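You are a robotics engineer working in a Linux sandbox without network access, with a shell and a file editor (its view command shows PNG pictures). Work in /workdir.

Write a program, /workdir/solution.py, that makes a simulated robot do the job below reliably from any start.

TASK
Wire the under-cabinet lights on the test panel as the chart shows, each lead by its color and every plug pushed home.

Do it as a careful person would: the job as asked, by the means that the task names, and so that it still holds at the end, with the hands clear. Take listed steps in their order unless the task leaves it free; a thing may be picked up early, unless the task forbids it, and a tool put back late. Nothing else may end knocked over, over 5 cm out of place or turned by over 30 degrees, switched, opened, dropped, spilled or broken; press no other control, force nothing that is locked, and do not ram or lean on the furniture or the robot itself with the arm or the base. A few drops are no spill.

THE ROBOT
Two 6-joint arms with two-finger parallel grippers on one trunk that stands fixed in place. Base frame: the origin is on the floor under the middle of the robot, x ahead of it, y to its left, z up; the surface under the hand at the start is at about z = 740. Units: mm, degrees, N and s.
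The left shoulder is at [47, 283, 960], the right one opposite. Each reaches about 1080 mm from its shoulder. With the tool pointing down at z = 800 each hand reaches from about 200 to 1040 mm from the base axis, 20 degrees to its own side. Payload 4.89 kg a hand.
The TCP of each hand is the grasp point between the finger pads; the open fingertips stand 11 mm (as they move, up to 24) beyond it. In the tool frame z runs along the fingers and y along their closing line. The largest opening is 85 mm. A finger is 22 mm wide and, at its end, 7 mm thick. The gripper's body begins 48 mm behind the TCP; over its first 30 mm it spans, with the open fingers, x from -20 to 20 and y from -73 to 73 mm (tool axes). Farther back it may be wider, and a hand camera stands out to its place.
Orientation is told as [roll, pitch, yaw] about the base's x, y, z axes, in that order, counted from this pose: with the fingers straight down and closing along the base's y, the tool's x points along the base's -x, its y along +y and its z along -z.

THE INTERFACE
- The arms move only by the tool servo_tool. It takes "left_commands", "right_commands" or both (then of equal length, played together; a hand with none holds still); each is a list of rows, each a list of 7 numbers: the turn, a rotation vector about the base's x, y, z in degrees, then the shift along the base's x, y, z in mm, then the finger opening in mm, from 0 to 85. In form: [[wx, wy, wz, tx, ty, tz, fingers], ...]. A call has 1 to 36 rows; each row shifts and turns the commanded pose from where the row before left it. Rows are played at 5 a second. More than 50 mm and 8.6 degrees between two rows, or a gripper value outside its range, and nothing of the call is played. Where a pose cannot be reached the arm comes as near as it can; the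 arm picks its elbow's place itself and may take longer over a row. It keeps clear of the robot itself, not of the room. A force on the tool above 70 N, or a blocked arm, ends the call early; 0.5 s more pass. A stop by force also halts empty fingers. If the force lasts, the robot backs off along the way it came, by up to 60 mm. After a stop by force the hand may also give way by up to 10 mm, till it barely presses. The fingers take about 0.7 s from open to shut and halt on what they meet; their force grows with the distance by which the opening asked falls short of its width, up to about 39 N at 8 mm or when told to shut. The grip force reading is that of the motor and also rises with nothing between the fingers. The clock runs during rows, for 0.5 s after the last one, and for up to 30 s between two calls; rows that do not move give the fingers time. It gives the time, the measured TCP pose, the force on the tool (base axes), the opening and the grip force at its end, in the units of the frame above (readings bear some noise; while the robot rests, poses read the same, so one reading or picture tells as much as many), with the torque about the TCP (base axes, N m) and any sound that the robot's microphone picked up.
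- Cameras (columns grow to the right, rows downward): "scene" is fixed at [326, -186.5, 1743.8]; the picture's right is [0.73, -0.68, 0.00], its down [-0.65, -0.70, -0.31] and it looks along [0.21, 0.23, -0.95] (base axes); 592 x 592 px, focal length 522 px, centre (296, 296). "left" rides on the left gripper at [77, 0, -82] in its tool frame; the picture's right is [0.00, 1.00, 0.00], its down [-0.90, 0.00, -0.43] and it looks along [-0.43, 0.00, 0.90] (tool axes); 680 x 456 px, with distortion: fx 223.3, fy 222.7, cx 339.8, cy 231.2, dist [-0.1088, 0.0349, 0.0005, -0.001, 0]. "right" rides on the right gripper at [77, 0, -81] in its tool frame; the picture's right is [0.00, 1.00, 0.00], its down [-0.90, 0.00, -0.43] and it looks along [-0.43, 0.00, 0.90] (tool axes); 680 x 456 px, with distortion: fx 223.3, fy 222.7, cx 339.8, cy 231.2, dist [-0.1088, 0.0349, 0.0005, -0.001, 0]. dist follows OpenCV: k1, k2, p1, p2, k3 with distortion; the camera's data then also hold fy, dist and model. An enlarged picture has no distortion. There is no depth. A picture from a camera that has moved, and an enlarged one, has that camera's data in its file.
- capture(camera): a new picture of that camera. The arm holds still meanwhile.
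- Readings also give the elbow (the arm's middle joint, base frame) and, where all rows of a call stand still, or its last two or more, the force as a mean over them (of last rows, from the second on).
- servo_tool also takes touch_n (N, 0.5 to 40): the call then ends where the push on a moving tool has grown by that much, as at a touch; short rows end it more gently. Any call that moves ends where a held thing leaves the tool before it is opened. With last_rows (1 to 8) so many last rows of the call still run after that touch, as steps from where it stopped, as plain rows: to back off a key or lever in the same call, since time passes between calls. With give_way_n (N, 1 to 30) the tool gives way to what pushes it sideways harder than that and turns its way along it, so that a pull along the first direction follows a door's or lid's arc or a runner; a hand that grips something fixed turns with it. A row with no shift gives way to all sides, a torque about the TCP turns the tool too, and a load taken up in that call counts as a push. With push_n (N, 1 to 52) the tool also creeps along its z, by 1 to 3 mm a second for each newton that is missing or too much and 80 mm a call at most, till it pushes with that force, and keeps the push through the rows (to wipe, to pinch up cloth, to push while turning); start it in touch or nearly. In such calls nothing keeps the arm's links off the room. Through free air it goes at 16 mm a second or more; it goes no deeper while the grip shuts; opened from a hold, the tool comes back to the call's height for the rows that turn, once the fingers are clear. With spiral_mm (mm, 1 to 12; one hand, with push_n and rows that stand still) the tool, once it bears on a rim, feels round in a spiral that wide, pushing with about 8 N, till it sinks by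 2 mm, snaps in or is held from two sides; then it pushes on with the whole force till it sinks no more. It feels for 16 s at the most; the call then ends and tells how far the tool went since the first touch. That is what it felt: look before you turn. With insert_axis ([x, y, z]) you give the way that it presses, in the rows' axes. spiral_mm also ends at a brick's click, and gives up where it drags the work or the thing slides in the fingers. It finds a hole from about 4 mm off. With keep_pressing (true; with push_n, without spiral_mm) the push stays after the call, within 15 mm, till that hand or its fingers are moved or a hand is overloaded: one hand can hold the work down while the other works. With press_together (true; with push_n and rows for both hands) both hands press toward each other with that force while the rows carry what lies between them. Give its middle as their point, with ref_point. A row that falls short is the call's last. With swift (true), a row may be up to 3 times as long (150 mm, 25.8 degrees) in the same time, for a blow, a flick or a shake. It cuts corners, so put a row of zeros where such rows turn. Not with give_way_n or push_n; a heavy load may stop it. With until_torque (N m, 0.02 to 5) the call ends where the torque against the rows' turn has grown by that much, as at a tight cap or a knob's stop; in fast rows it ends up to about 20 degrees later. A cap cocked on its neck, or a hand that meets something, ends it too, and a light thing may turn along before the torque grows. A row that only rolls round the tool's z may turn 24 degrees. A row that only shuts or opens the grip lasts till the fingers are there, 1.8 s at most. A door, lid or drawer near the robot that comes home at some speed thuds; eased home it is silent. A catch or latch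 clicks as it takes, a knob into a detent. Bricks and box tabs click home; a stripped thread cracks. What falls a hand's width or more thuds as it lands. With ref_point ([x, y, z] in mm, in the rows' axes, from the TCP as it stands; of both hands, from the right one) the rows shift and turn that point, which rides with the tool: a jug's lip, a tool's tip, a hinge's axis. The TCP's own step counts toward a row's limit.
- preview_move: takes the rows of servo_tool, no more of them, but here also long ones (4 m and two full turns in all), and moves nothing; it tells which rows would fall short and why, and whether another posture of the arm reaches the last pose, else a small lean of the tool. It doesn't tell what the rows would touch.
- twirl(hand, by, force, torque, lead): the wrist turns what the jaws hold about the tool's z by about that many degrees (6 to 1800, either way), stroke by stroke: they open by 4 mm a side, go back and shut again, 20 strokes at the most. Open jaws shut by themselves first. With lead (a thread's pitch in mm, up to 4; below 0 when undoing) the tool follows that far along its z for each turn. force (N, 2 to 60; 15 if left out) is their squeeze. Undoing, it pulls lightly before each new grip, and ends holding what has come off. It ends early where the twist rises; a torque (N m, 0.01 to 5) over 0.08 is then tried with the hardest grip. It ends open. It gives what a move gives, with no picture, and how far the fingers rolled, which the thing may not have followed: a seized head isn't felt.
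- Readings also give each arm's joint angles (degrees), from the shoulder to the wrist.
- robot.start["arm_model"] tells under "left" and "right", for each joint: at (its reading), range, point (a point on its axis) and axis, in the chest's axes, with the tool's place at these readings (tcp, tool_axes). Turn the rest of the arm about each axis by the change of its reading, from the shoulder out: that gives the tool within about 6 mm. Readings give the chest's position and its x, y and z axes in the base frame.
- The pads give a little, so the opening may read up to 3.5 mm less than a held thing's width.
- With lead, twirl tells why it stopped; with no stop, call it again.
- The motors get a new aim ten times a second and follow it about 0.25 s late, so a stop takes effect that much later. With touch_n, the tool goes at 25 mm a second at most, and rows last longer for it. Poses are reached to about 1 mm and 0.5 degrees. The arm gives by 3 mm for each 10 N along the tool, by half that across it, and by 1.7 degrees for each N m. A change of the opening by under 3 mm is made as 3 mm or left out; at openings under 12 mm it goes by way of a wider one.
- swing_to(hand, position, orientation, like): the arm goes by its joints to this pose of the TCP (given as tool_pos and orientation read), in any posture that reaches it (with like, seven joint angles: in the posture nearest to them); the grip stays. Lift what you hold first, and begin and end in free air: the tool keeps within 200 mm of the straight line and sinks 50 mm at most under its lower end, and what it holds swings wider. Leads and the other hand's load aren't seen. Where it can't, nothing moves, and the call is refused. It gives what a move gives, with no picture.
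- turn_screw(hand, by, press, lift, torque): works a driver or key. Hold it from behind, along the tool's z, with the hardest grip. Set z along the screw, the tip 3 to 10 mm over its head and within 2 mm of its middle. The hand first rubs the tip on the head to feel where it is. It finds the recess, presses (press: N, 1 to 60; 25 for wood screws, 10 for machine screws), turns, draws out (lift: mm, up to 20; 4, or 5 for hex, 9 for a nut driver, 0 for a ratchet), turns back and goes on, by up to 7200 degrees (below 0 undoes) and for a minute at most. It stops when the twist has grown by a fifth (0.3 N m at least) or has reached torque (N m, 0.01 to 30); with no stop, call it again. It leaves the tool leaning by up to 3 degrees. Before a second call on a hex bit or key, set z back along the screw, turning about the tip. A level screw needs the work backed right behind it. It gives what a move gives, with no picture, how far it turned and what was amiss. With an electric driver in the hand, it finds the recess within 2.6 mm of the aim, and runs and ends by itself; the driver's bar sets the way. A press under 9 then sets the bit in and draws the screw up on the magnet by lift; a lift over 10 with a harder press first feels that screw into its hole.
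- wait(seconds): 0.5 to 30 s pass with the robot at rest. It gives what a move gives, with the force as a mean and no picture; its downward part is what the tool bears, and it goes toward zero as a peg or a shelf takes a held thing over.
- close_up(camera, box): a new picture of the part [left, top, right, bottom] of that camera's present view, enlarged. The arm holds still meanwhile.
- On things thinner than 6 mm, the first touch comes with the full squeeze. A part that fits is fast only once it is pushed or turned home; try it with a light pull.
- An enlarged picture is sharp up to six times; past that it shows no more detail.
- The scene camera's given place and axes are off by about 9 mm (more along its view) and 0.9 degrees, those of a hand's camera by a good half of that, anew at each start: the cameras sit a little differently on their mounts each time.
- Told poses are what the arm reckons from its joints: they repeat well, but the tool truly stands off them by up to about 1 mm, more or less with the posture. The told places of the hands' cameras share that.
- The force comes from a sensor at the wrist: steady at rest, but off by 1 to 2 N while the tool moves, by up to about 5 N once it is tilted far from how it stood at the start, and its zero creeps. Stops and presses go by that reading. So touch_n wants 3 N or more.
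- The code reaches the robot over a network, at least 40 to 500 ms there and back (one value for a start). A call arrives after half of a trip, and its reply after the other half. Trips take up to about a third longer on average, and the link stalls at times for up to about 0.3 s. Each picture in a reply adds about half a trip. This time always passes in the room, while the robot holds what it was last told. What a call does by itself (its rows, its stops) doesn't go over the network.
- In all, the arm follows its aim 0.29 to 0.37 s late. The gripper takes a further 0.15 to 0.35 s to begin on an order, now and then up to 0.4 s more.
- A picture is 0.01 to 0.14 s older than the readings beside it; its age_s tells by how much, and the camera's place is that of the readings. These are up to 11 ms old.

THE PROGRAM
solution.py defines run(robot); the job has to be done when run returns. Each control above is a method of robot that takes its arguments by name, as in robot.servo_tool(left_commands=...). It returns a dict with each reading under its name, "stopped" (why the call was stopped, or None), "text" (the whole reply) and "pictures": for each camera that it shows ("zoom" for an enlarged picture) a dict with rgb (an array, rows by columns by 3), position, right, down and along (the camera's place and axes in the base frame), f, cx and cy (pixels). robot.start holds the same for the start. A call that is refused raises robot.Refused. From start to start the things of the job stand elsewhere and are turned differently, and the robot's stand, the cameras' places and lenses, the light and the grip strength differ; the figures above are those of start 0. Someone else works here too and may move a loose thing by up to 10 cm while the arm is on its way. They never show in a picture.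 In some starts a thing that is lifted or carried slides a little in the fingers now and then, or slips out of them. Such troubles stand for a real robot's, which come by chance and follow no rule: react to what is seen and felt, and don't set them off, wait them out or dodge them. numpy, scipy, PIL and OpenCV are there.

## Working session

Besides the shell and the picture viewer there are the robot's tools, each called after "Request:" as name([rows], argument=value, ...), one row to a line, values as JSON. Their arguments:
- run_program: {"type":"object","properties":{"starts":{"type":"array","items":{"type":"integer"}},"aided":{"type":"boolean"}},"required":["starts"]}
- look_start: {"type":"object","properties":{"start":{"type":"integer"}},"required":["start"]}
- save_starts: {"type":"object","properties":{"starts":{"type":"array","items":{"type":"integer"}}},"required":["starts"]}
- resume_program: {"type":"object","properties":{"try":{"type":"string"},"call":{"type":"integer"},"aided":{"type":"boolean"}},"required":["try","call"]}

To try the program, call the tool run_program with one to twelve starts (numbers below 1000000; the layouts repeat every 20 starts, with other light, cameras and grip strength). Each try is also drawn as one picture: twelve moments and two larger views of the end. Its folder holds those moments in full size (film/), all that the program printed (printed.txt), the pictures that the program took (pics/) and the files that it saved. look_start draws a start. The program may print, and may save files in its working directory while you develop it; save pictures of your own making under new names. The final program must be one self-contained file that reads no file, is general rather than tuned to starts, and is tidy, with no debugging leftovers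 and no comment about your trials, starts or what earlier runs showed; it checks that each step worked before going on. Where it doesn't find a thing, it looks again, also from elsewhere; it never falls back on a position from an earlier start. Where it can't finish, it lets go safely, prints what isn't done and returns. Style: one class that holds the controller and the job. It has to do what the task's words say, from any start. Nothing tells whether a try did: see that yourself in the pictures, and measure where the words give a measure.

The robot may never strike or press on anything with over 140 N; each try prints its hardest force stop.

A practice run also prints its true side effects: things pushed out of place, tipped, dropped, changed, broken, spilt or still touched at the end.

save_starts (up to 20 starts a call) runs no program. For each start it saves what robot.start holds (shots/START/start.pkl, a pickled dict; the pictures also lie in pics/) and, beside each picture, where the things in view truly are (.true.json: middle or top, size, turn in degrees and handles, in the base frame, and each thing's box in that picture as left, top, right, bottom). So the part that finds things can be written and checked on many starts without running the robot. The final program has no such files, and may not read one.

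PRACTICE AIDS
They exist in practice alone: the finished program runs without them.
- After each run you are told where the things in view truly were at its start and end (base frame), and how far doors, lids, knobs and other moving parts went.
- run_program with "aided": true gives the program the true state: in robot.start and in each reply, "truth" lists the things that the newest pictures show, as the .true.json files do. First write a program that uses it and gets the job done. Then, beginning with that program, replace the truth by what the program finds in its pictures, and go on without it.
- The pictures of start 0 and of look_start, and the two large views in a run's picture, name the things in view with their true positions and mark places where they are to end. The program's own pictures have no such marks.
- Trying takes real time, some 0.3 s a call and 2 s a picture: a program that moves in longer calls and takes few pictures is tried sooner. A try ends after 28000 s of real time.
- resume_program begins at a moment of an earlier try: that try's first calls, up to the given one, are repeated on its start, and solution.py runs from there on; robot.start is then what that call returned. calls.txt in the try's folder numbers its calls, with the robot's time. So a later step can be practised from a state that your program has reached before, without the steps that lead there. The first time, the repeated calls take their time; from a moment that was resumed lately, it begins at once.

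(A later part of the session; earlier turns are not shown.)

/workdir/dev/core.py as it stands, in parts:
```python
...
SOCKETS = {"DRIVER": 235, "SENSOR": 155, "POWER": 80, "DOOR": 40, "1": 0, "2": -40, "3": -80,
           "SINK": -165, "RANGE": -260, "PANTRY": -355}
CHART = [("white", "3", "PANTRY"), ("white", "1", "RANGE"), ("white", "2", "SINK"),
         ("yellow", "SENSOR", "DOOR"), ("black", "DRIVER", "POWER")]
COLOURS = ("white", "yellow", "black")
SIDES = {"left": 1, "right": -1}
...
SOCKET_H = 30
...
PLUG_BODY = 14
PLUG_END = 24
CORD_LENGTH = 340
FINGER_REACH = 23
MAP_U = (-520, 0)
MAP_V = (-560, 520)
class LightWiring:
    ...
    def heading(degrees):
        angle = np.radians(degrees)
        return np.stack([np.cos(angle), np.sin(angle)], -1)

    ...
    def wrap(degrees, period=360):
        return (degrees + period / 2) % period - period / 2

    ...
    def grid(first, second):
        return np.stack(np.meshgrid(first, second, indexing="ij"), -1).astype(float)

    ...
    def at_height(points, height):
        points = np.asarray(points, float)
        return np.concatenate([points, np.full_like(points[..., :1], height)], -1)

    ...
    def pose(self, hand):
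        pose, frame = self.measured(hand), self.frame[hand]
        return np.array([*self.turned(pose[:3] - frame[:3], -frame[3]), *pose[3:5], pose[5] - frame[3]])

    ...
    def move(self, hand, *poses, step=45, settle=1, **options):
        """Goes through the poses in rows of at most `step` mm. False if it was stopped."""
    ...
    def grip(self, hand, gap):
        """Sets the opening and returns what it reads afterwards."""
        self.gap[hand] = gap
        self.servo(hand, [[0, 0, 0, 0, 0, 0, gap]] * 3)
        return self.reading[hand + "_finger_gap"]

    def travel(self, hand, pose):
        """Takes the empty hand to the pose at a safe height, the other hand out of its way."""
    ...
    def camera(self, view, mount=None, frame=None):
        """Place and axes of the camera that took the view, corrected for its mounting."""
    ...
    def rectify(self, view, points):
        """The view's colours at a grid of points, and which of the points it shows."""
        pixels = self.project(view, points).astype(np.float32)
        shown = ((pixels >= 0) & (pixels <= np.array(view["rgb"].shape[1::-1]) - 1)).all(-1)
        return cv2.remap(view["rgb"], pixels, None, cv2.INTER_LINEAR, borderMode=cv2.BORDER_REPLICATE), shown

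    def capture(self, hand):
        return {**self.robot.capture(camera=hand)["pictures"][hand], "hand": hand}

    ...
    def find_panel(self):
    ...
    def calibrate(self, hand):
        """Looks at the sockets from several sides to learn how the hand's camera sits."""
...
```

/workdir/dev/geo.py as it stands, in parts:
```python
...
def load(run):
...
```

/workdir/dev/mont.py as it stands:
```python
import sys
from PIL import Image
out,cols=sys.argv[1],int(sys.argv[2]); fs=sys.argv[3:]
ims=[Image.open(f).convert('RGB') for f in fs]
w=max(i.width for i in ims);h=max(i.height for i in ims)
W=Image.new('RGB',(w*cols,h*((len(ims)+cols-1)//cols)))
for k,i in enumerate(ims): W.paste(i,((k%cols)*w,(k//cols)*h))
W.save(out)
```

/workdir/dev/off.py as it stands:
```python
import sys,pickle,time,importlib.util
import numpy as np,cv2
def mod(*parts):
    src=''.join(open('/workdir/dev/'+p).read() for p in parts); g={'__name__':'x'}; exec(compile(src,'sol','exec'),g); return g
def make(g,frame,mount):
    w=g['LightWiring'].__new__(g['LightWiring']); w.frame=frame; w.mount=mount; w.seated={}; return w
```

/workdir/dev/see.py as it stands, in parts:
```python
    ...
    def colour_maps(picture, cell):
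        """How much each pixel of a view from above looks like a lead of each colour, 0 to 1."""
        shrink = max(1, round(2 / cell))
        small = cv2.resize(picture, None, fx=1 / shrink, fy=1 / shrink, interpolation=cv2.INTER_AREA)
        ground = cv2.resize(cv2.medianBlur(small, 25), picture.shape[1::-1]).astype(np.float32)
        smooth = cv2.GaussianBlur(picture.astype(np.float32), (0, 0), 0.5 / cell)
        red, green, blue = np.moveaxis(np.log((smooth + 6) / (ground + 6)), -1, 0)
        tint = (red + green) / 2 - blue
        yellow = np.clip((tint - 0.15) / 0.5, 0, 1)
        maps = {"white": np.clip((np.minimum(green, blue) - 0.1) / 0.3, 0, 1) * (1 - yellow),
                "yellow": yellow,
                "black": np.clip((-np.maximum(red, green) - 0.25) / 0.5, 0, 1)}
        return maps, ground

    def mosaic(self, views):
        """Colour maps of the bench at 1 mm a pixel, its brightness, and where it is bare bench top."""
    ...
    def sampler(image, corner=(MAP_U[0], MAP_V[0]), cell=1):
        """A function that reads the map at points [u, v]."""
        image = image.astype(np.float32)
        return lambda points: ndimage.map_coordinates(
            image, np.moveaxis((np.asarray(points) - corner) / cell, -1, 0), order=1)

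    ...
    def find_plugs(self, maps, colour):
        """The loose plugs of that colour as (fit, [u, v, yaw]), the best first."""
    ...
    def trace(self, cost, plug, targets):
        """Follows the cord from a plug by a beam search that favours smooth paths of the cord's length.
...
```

View /workdir/pics/a.png

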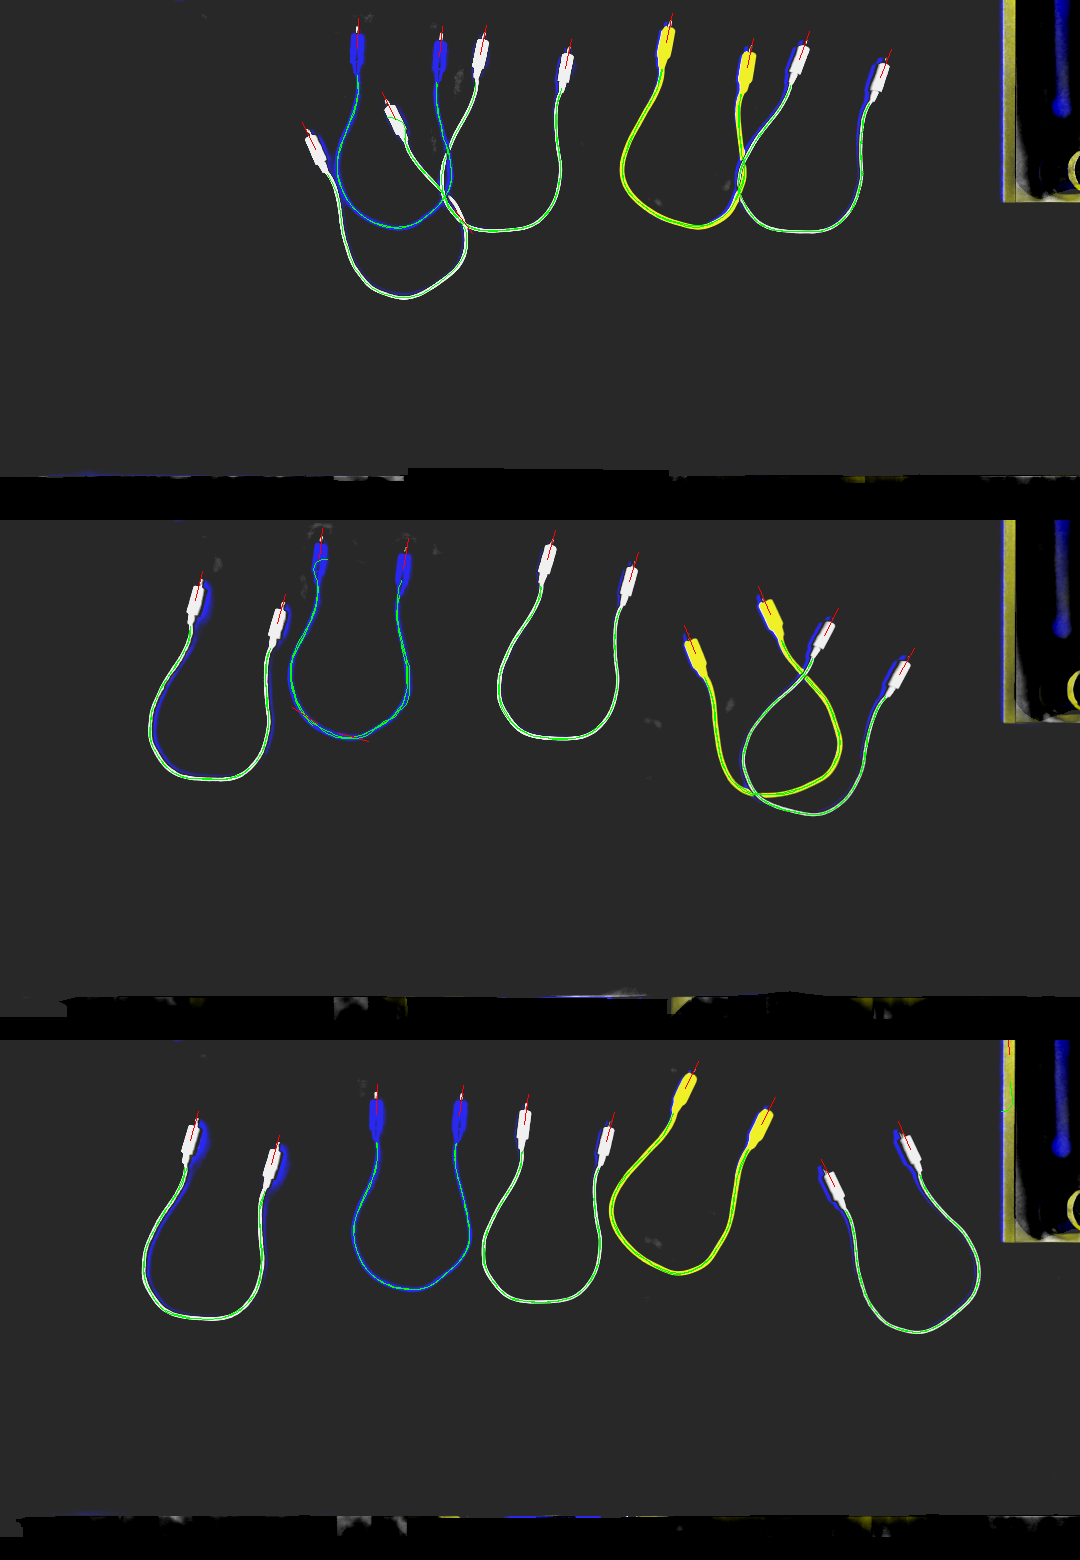

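```bash
cd /workdir; sed -i 's/^CORD_LENGTH = 340/CORD_LENGTH = 376/; s/^MAP_U = .*/MAP_U = (-500, 10)/' dev/core.py
sed -i 's|yellow = np.clip((tint - 0.15) / 0.5, 0, 1)|yellow = np.clip((tint - 0.25) / 0.6, 0, 1)|; s|np.clip((-np.maximum(red, green) - 0.25) / 0.5, 0, 1)|np.clip((-np.maximum(red, green) - 0.4) / 0.5, 0, 1)|' dev/see.py
cat >> dev/see.py <<'EOF'

    def find_leads(self, maps, colour, eye):
        """The leads of that colour that are not yet wired.

        A lead has its colour, its cord's path, its loose plugs (the path runs from the first to the
        second) and the socket that one end sits in, if any; then the path runs to the loose plug.
        """
        links = [link[1:] for link in CHART if link[0] == colour and not set(link[1:]) <= set(self.seated)]
        sockets = [name for link in links for name in link if name in self.seated]
        parallax = (eye[2] - 3) / (eye[2] - SOCKET_H)
        rears = [eye[:2] + parallax * ([-PLUG_BODY - PLUG_END, SOCKETS[name]] - eye[:2]) for name in sockets]
        plugs = self.find_plugs(maps, colour)[:2 * len(links) + 2]
        ends = [np.array([u + PLUG_END, v, 0]) for u, v in rears] + [plug for _, plug in plugs]
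        worth = [40] * len(sockets) + [60 * (fit - 0.55) for fit, _ in plugs]
        other = np.maximum(*(maps[name] for name in COLOURS if name != colour))
        cost = self.sampler(np.minimum(1 - cv2.GaussianBlur(maps[colour], (0, 0), 1) / 0.8,
                                       1 - 0.8 * cv2.GaussianBlur(other, (0, 0), 1)).clip(0) - 1)
        traces = [self.trace(lambda points: cost(points) + 1, end, ends) for end in ends]
        options = [((traces[i][j][0] + traces[j][i][0]) / 2 - worth[i] - worth[j], i, j)
                   for i, j in itertools.combinations(range(len(ends)), 2) if j >= len(sockets)]
        options += [(min(traces[i][-1][0] / 3, 12) - worth[i] + 2, i) for i in range(len(ends))]
        options = [option for option in options if option[0] < 0]
        choices = (choice for count in range(len(links) + 1) for choice in itertools.combinations(options, count)
                   if len({k for option in choice for k in option[1:]}) == sum(len(option) - 1 for option in choice))
        leads = []
        for _, *pair in min(choices, key=lambda choice: sum(option[0] for option in choice)):
            cost_of_path, path = traces[pair[0]][pair[1] if len(pair) == 2 else -1]
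            leads.append({"colour": colour, "path": path, "cost": cost_of_path,
                          "socket": sockets[pair[0]] if pair[0] < len(sockets) else None,
                          "plugs": [ends[k] for k in pair if k >= len(sockets)], "whole": len(pair) == 2})
        return leads

    def survey(self, hand):
        """Looks over the bench: its maps and the leads that are not yet wired."""
        views = self.overlook(hand)
        maps, eye = self.mosaic(views), self.camera(views[0])[0]
        return maps, [lead for colour in COLOURS for lead in self.find_leads(maps, colour, eye)]
EOF
cat > dev/dbg.py <<'EOF'

import pickle
def say(*a):
    with open('log.txt','a') as f: print(*a,file=f)
def draw(w,m,leads):
    im=np.dstack([m['white']+m['yellow'],m['white']+m['yellow'],m['white']+m['black']]).clip(0,1)*200+40*m['bench'][...,None]
    im=im.astype(np.uint8).copy()
    px=lambda p:np.round((np.array(p)[...,:2]-[MAP_U[0],MAP_V[0]])[...,::-1]).astype(np.int32)
    for k,l in enumerate(leads):
        cv2.polylines(im,[px(l['path'])],False,[(0,255,0),(255,0,255),(0,200,255),(255,128,0),(255,0,0)][k%5],1)
        for p in l['plugs']: cv2.line(im,px(p),px(p[:2]+30*w.heading(p[2])),(255,0,0),2)
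    return im[::-1,::-1,::-1].copy()
class Dev(LightWiring):
    ns=0
    def servo(s,hand,rows,**o):
        ok=super().servo(hand,rows,**o); r=s.reading
        extra=[l for l in r['text'].split('\n') if not l.startswith(('left_','right_','chest','time','left joints','right joints'))]
        say(f"  {r['time']:.0f} {hand[0]} n{len(rows)}",s.pose(hand).round(1).tolist(),r[hand+'_force'],'gap',r[hand+'_finger_gap'],o or '',*extra)
        return ok
    def overlook(s,hand):
        v=super().overlook(hand); s.ns+=1
        pickle.dump(([{k:x for k,x in q.items() if k!='rgb'}|{'jpg':cv2.imencode('.png',q['rgb'])[1]} for q in v],s.frame,s.mount,dict(s.seated)),open(f'sv{s.ns:02d}.pkl','wb'))
        return v
    def survey(s,hand):
        m,leads=super().survey(hand)
        cv2.imwrite(f'sv{s.ns:02d}.png',draw(s,m,leads))
        say(f'SURVEY {s.ns}',' | '.join(f"{l['colour']} {l['socket'] or ''} c{l['cost']:.0f} n{len(l['path'])*4} {[p.round().astype(int).tolist() for p in l['plugs']]}" for l in leads))
        return m,leads
EOF
cat > dev/tail_x.py <<'EOF'

def run(robot):
    w=Dev(robot); w.find_panel()
    for h in SIDES: w.calibrate(h)
    def relay(h,lead,tip,snap=False):
        path=lead['path']; k=len(path)//2; a=path[k]; t=path[k+2]-path[k-2]
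        out=np.degrees(np.arctan2(t[1],t[0]))
        mid=np.mean([p[:2] for p in lead['plugs']],0); d=mid-a; ly=np.degrees(np.arctan2(d[1],d[0]))
        yaw=w.wrap(out,180); turn=yaw-ly
        w.gap[h]=24
        w.travel(h,[*a,95,0,0,yaw]); w.move(h,[*a,33,0,0,yaw],step=20)
        w.move(h,[*a,15,0,0,yaw],step=2,touch_n=3); z=w.pose(h)[2]+1.2
        w.move(h,[*a,z,0,0,yaw]); w.grip(h,0)
        pts=[[*(a+d*(1-np.cos(q))),z+250*np.sin(q),0,0,yaw] for q in np.radians([20,45,70,90])]
        w.move(h,*pts,step=25)
        if snap: robot.capture(camera='scene')
        w.move(h,[tip[0]+10,tip[1],z+250,0,0,turn],step=25,settle=3)
        if snap: robot.capture(camera='scene')
        pts=[[tip[0]+10-215*np.sin(q),tip[1],z+1+215*np.cos(q),0,0,turn] for q in np.radians([0,15,30,45,60,75,90])]
        w.move(h,*pts[:4],step=18)
        if snap: robot.capture(camera='scene')
        w.move(h,*pts[4:],step=18)
        w.grip(h,24)
    def get(leads,c,v): return min((l for l in leads if l['colour']==c),key=lambda l:abs(l['path'][:,1].mean()-v))
    m,leads=w.survey('left')
    relay('left',get(leads,'white',300),(-230,420),True)
    m,leads=w.survey('left')
    relay('left',get(leads,'yellow',0),(-240,0),True)
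    m,leads=w.survey('left')
    relay('left',get(leads,'black',0),(-240,200))
    m,leads=w.survey('left')
    relay('right',get(leads,'white',-400),(-240,-180))
    m,leads=w.survey('right')
EOF
cat dev/core.py dev/see.py dev/dbg.py dev/tail_x.py > solution.py
```

```text
(no output)
```

Request:
run_program(starts=[5,3])

```text
start 5: the program ran to its end; ended at 201 s after 114 calls; force stops 0; side effects: none; picture: runs/006_start5/film.png
truly, at the start (base frame, mm): white link lead middle [571.0, 399.0, 742.0]; white barrel plug middle [686.0, 410.0, 746.0], turned -106.0 degrees; white barrel plug middle [663.0, 330.0, 746.0], turned -106.0 degrees; black link lead middle [616.0, 261.0, 742.0]; black barrel plug middle [728.0, 289.0, 746.0], turned -97.0 degrees; black barrel plug middle [718.0, 206.0, 746.0], turned -97.0 degrees; white link lead middle [611.0, 50.0, 742.0]; white barrel plug middle [727.0, 62.0, 746.0], turned -105.0 degrees; white barrel plug middle [705.0, -18.0, 746.0], turned -105.0 degrees; yellow link lead middle [556.0, -167.0, 742.0]; yellow barrel plug middle [634.0, -85.0, 746.0], turned -68.0 degrees; yellow barrel plug middle [673.0, -160.0, 746.0], turned -65.0 degrees; white link lead middle [537.0, -197.0, 744.0]; white barrel plug middle [651.0, -212.0, 746.0], turned -118.0 degrees; white barrel plug middle [613.0, -286.0, 746.0], turned -118.0 degrees; hot handle middle [594.0, -440.0, 787.0], turned -90.0 degrees
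truly, at the end (base frame, mm): white link lead middle [391.0, 507.0, 742.0]; white barrel plug middle [496.0, 533.0, 746.0], turned -104.0 degrees; white barrel plug middle [498.0, 471.0, 746.0], turned -82.0 degrees; black link lead middle [379.0, 292.0, 742.0]; black barrel plug middle [486.0, 329.0, 746.0], turned -99.0 degrees; black barrel plug middle [486.0, 256.0, 746.0], turned -81.0 degrees; white link lead middle [381.0, -87.0, 743.0]; white barrel plug middle [486.0, -54.0, 746.0], turned -101.0 degrees; white barrel plug middle [491.0, -131.0, 749.0], turned -89.0 degrees; yellow link lead middle [383.0, 91.0, 742.0]; yellow barrel plug middle [492.0, 125.0, 746.0], turned -94.0 degrees; yellow barrel plug middle [489.0, 57.0, 746.0], turned -85.0 degrees; white link lead middle [552.0, -152.0, 742.0]; white barrel plug middle [639.0, -205.0, 746.0], turned -146.0 degrees; white barrel plug middle [599.0, -267.0, 746.0], turned -143.0 degrees

start 3: the program ran to its end; ended at 204 s after 114 calls; force stops 0; side effects: none; picture: runs/006_start3/film.png
truly, at the start (base frame, mm): white link lead middle [503.0, 165.0, 743.0]; white barrel plug middle [617.0, 187.0, 746.0], turned -100.0 degrees; white barrel plug middle [602.0, 104.0, 746.0], turned -100.0 degrees; black link lead middle [508.0, 103.0, 742.0]; black barrel plug middle [616.0, 144.0, 746.0], turned -90.0 degrees; black barrel plug middle [615.0, 61.0, 746.0], turned -90.0 degrees; white link lead middle [476.0, -71.0, 742.0]; white barrel plug middle [555.0, 14.0, 746.0], turned -64.0 degrees; white barrel plug middle [591.0, -62.0, 746.0], turned -64.0 degrees; yellow link lead middle [454.0, -230.0, 742.0]; yellow barrel plug middle [545.0, -158.0, 746.0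], turned -73.0 degrees; yellow barrel plug middle [570.0, -238.0, 746.0], turned -73.0 degrees; white link lead middle [507.0, -371.0, 742.0]; white barrel plug middle [608.0, -314.0, 746.0], turned -82.0 degrees; white barrel plug middle [620.0, -396.0, 746.0], turned -82.0 degrees; swivel spout middle [636.0, -540.0, 794.0], turned -90.0 degrees
truly, at the end (base frame, mm): white link lead middle [279.0, 400.0, 742.0]; white barrel plug middle [389.0, 435.0, 746.0], turned -91.0 degrees; white barrel plug middle [386.0, 370.0, 746.0], turned -85.0 degrees; black link lead middle [284.0, 189.0, 742.0]; black barrel plug middle [396.0, 225.0, 746.0], turned -95.0 degrees; black barrel plug middle [385.0, 155.0, 746.0], turned -80.0 degrees; white link lead middle [476.0, -71.0, 742.0]; white barrel plug middle [555.0, 14.0, 746.0], turned -64.0 degrees; white barrel plug middle [591.0, -62.0, 746.0], turned -64.0 degrees; yellow link lead middle [280.0, -8.0, 742.0]; yellow barrel plug middle [388.0, 26.0, 746.0], turned -97.0 degrees; yellow barrel plug middle [388.0, -42.0, 746.0], turned -82.0 degrees; white link lead middle [286.0, -194.0, 742.0]; white barrel plug middle [392.0, -166.0, 746.0], turned -97.0 degrees; white barrel plug middle [395.0, -226.0, 746.0], turned -86.0 degrees
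```

```bash
cd /workdir; tail -n +24 runs/006_start3/log.txt | cut -c1-330 | head -32; grep SURVEY runs/006_start5/log.txt; python3 dev/mont.py pics/a.png 2 runs/006_start5/sv0[1235].png runs/006_start3/sv0[15].png;  python3 dev/mont.py pics/b.png 3 $(ls runs/006_start5/pics/*scene.png | tail -6)
```

```text
  73 l n2 [-226.4, 191.4, 25.3, 0.0, 0.3, 84.9] [-0.4, -0.1, 0.6] gap 24.4 
  75 l n3 [-226.5, 191.2, 25.4, -0.3, -0.2, 84.9] [-0.1, -0.7, 0.2] gap 3.1 
  79 l n16 [-56.3, 156.6, 275.4, -0.3, -0.2, 84.9] [-0.7, 0.1, -0.1] gap 3.1 
  83 l n16 [-220.4, 419.4, 274.8, 0.0, 0.0, 96.7] [0.5, -0.9, -0.5] gap 3.1 
  87 l n15 [-372.2, 419.5, 178.3, 0.0, 0.0, 96.7] [0.7, -0.3, 0.8] gap 3.1 
  89 l n13 [-409.2, 419.4, 126.4, 0.0, 0.0, 96.7] [0.4, -0.2, 0.1] gap 2.7  left hand out of reach, approached as far as the arm can: row 5 (row 5: the arm would meet the robot's body; short by 6.0 mm and 0.0 degrees)
  91 l n3 [-409.3, 419.4, 126.4, 0.0, 0.0, 96.7] [0.2, -0.3, 0.4] gap 23.9 
  95 l n18 [-125.9, -18.4, 588.4, -0.3, -0.4, 0.6] [0.0, -0.3, 0.1] gap 23.9  left hand out of reach, approached as far as the arm can: row 17 (row 17: joint 3 at its end (1 is at the shoulder); short by 4.0 mm and 0.0 degrees)
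SURVEY 2 white  c3 n376 [[-75, -51, 25], [-113, 24, 27]] | white  c3 n372 [[-283, 383, 5], [-280, 449, 1]] | white  c4 n376 [[-46, -389, 7], [-58, -305, 9]] | yellow  c2 n372 [[-123, -148, 19], [-98, -228, 17]] | black  c2 n372 [[-52, 72, -1], [-51, 155, 1]]
  103 l n15 [-272.7, -240.4, 95.0, 0.1, 0.3, -75.7] [-0.1, -0.1, 0.3] gap 23.9 
  104 l n5 [-272.6, -240.5, 32.6, 0.1, 0.3, -75.7] [0.1, 0.1, 0.1] gap 23.9 
  106 l n10 [-272.5, -240.8, 24.3, 0.1, 0.3, -75.7] [0.3, 0.3, 1.7] gap 23.9 {'touch_n': 3} stopped in row 7 (left hand): the force on the tool changed by as much as was asked; the commanded pose now lies on the row's line, as far along as the tool got
  108 l n2 [-272.5, -240.0, 25.1, 0.1, -0.3, -75.3] [0.4, -0.3, 0.2] gap 23.9 
  110 l n3 [-272.6, -240.0, 25.0, 0.1, -0.2, -75.3] [0.0, 0.3, 0.5] gap 2.7 
  114 l n16 [-110.4, -187.2, 274.8, 0.0, -0.2, -75.3] [-0.6, -0.1, -0.4] gap 2.7 
  117 l n12 [-230.7, 1.0, 274.7, 0.2, 0.0, -93.3] [0.2, -0.3, -0.3] gap 2.7 
  121 l n15 [-382.6, 0.5, 178.8, 0.0, -0.3, -93.3] [0.1, -0.1, 0.0] gap 2.3 
  124 l n13 [-445.3, 0.9, 26.5, 0.0, -0.3, -93.3] [0.0, 0.1, 0.3] gap 2.3 
  126 l n3 [-445.2, 0.9, 26.5, 0.0, -0.3, -93.3] [0.0, -0.5, 0.1] gap 23.5 
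  130 l n16 [-150.0, -19.6, 489.2, 0.2, -0.1, 0.1] [-0.5, 0.4, -0.1] gap 23.5 
SURVEY 3 white  c3 n376 [[-75, -51, 25], [-112, 25, 27]] | white  c4 n372 [[-283, 384, 5], [-280, 450, -1]] | white  c3 n376 [[-58, -306, 7], [-46, -389, 7]] | yellow  c2 n372 [[-281, 37, -5], [-281, -32, 7]] | black  c3 n372 [[-52, 72, -1], [-51, 156, 1]]
  138 l n14 [-226.3, 113.9, 94.1, 0.2, -0.2, 86.1] [0.1, -0.3, 0.6] gap 23.5 
  140 l n5 [-226.3, 114.0, 32.3, 0.2, -0.2, 86.1] [0.0, 0.2, 0.5] gap 23.5 
  141 l n10 [-226.0, 114.0, 24.2, 0.1, -0.2, 86.1] [-0.2, -0.1, 1.5] gap 23.5 {'touch_n': 3} stopped in row 7 (left hand): the force on the tool changed by as much as was asked; the commanded pose now lies on the row's line, as far along as the tool got
  143 l n2 [-226.0, 114.1, 25.5, -0.3, 0.1, 86.1] [0.1, 0.0, 0.0] gap 23.5 
  145 l n3 [-226.0, 114.0, 25.6, -0.3, 0.1, 86.1] [0.2, 0.1, 0.5] gap 2.3 
  149 l n16 [-51.7, 114.9, 275.3, -0.3, 0.1, 86.1] [-0.4, 0.5, -0.2] gap 1.7 
  152 l n11 [-230.6, 200.6, 275.0, -0.1, 0.0, 86.0] [0.1, 0.2, -0.1] gap 1.3 
  155 l n15 [-382.3, 200.1, 178.0, -0.1, -0.1, 86.0] [0.7, 0.2, 0.0] gap 0.0 
  159 l n13 [-445.0, 200.6, 27.6, -0.1, -0.1, 86.1] [-0.5, 0.1, 2.7] gap 0.0 
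  161 l n3 [-445.0, 200.6, 27.6, -0.1, -0.1, 86.0] [0.1, 0.1, 0.0] gap 23.9 
  165 l n16 [-150.6, -19.7, 489.4, 0.2, 0.1, -0.1] [-0.2, 0.4, -0.3] gap 23.9 
SURVEY 1 white  c3 n372 [[-104, 243, -15], [-81, 325, -13]] | white  c4 n376 [[-39, -28, -15], [-62, -109, -17]] | white  c5 n376 [[-154, -380, -31], [-116, -304, -27]] | yellow  c4 n372 [[-134, -175, 23], [-95, -251, 23]] | black  c2 n372 [[-49, 117, -7], [-39, 200, -7]]
SURVEY 2 white  c4 n376 [[-39, -28, -15], [-62, -109, -15]] | white  c7 n372 [[-271, 385, 9], [-274, 449, -13]] | white  c10 n376 [[-116, -304, -27], [-155, -380, -31]] | yellow  c5 n372 [[-134, -176, 21], [-95, -251, 23]] | black  c2 n372 [[-50, 117, -7], [-39, 200, -5]]
SURVEY 3 white  c3 n376 [[-39, -28, -15], [-62, -109, -15]] | white  c5 n372 [[-270, 385, 9], [-273, 448, -13]] | white  c11 n380 [[-168, -361, -55], [-128, -298, -55]] | yellow  c3 n372 [[-276, 35, -3], [-280, -33, 3]] | black  c2 n372 [[-38, 200, -5], [-49, 117, -7]]
SURVEY 4 white  c4 n376 [[-40, -28, -15], [-62, -109, -15]] | white  c7 n372 [[-271, 385, 9], [-273, 448, -13]] | yellow  c2 n368 [[-277, 35, -1], [-280, -33, 3]] | black  c4 n372 [[-282, 239, -9], [-283, 166, 9]]
SURVEY 5 white  c5 n372 [[-272, 386, 9], [-275, 449, -13]] | white  c3 n372 [[-285, -145, -11], [-281, -224, -3]] | white  c8 n376 [[-130, -298, -55]] | yellow  c2 n372 [[-278, 35, -1], [-281, -33, 5]] | black  c3 n372 [[-285, 165, 5], [-284, 238, -13]]
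```

View /workdir/pics/a.png

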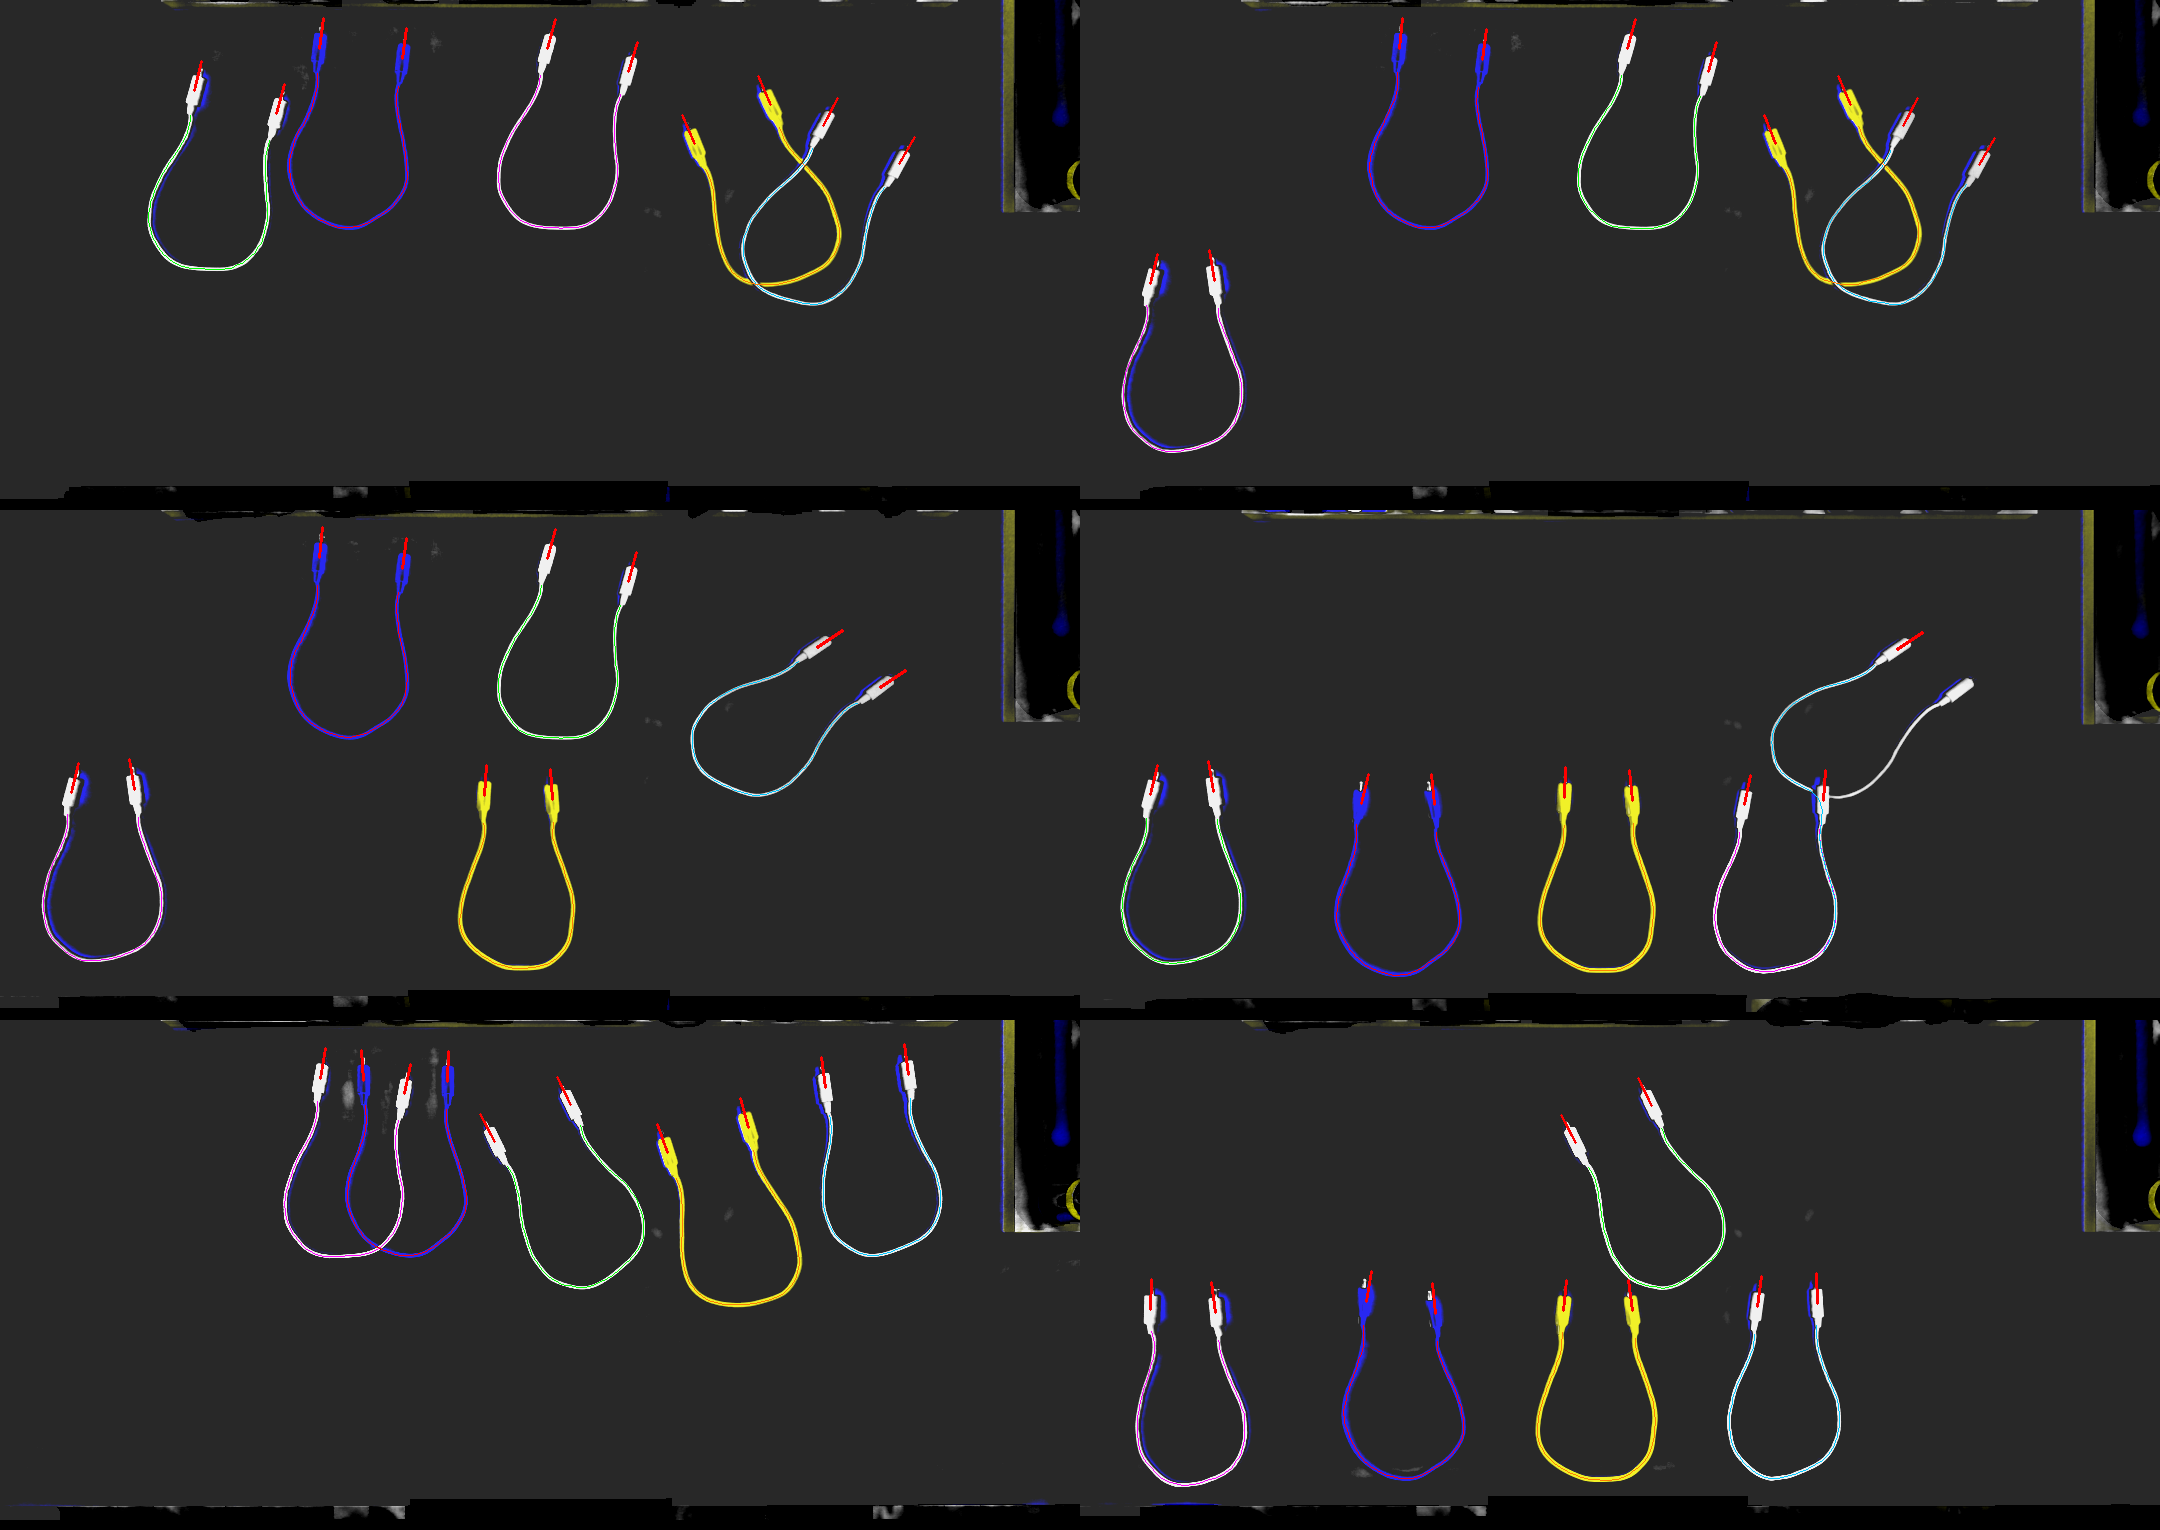

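View /workdir/pics/b.png

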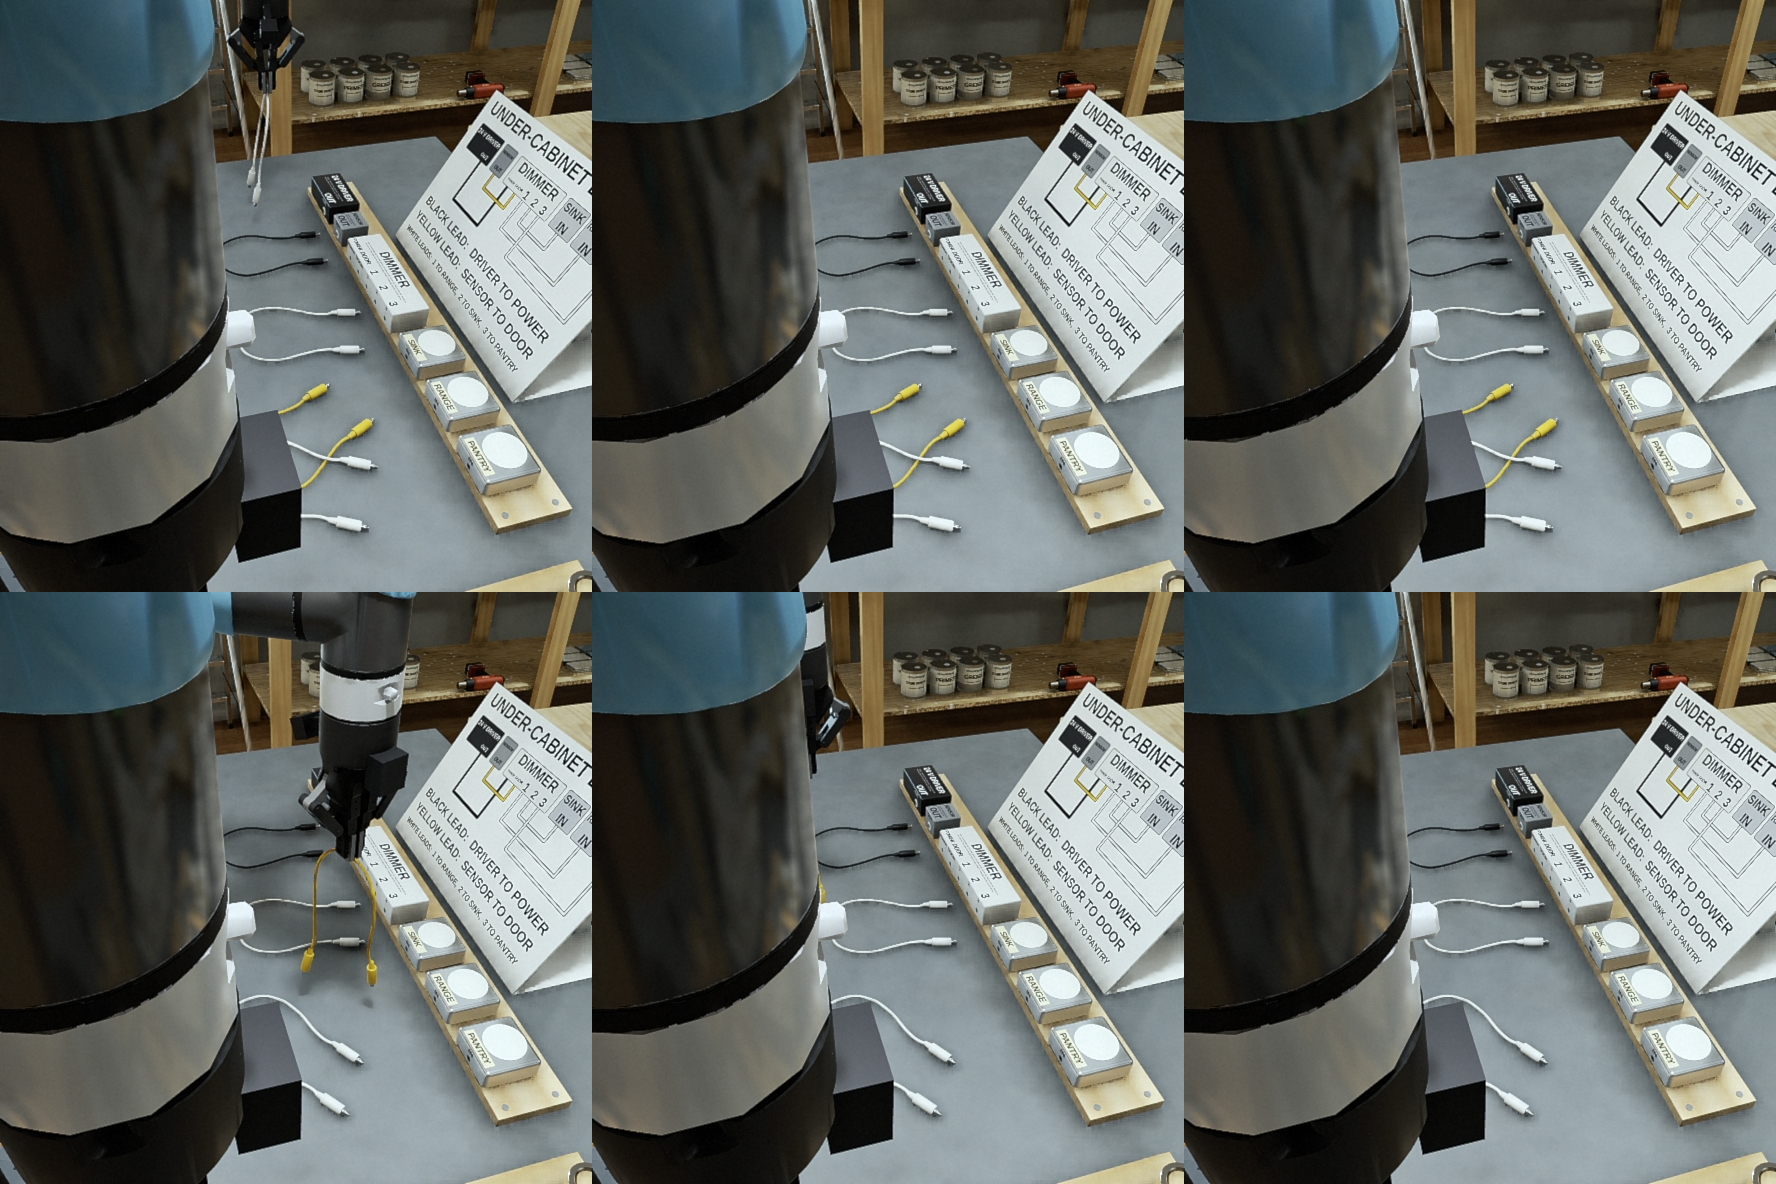

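```bash
cd /workdir; cat >> dev/off.py <<'EOF'
def loadsv(g,path):
    v,frame,mount,seated=pickle.load(open(path,'rb'))
    for q in v: q['rgb']=cv2.imdecode(q['jpg'],1)
    w=make(g,frame,mount); w.seated=seated
    return w,v
EOF
cat > dev/t5.py <<'EOF'
import sys; sys.path.insert(0,'dev')
from off import *
g=mod('core.py','see.py')
rows=[]
for n in (3,4,5):
    w,v=loadsv(g,f'runs/006_start5/sv0{n}.pkl')
    m=w.mosaic(v); print([(round(float(a),2),b.round().tolist()) for a,b in w.find_plugs(m,'white')])
    pts=w.at_height(w.grid(np.arange(-80,-230,-.5),np.arange(-230,-430,-.5)),3)
    r=[w.rectify(v[3],pts)[0]]
    for k in ('white','yellow'): r.append(np.dstack([w.sampler(m[k])(pts[...,:2])*255]*3).astype(np.uint8))
    rows.append(np.hstack(r))
cv2.imwrite('pics/a.png',np.vstack(rows)[...,::-1])
EOF
python3 dev/t5.py
```

```text
[(0.91, [-39.0, -28.0, -15.0]), (0.88, [-270.0, 385.0, 9.0]), (0.85, [-62.0, -109.0, -15.0]), (0.75, [-273.0, 448.0, -13.0]), (0.68, [-168.0, -361.0, -55.0]), (0.68, [-128.0, -298.0, -55.0])]
[(0.91, [-40.0, -28.0, -15.0]), (0.9, [-271.0, 385.0, 9.0]), (0.85, [-62.0, -109.0, -15.0]), (0.76, [-273.0, 448.0, -13.0]), (0.64, [-128.0, -298.0, -55.0]), (0.63, [-168.0, -361.0, -55.0])]
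[(0.9, [-272.0, 386.0, 9.0]), (0.87, [-285.0, -145.0, -11.0]), (0.81, [-281.0, -224.0, -3.0]), (0.81, [-275.0, 449.0, -13.0]), (0.77, [-130.0, -298.0, -55.0]), (0.76, [-170.0, -361.0, -55.0])]
```

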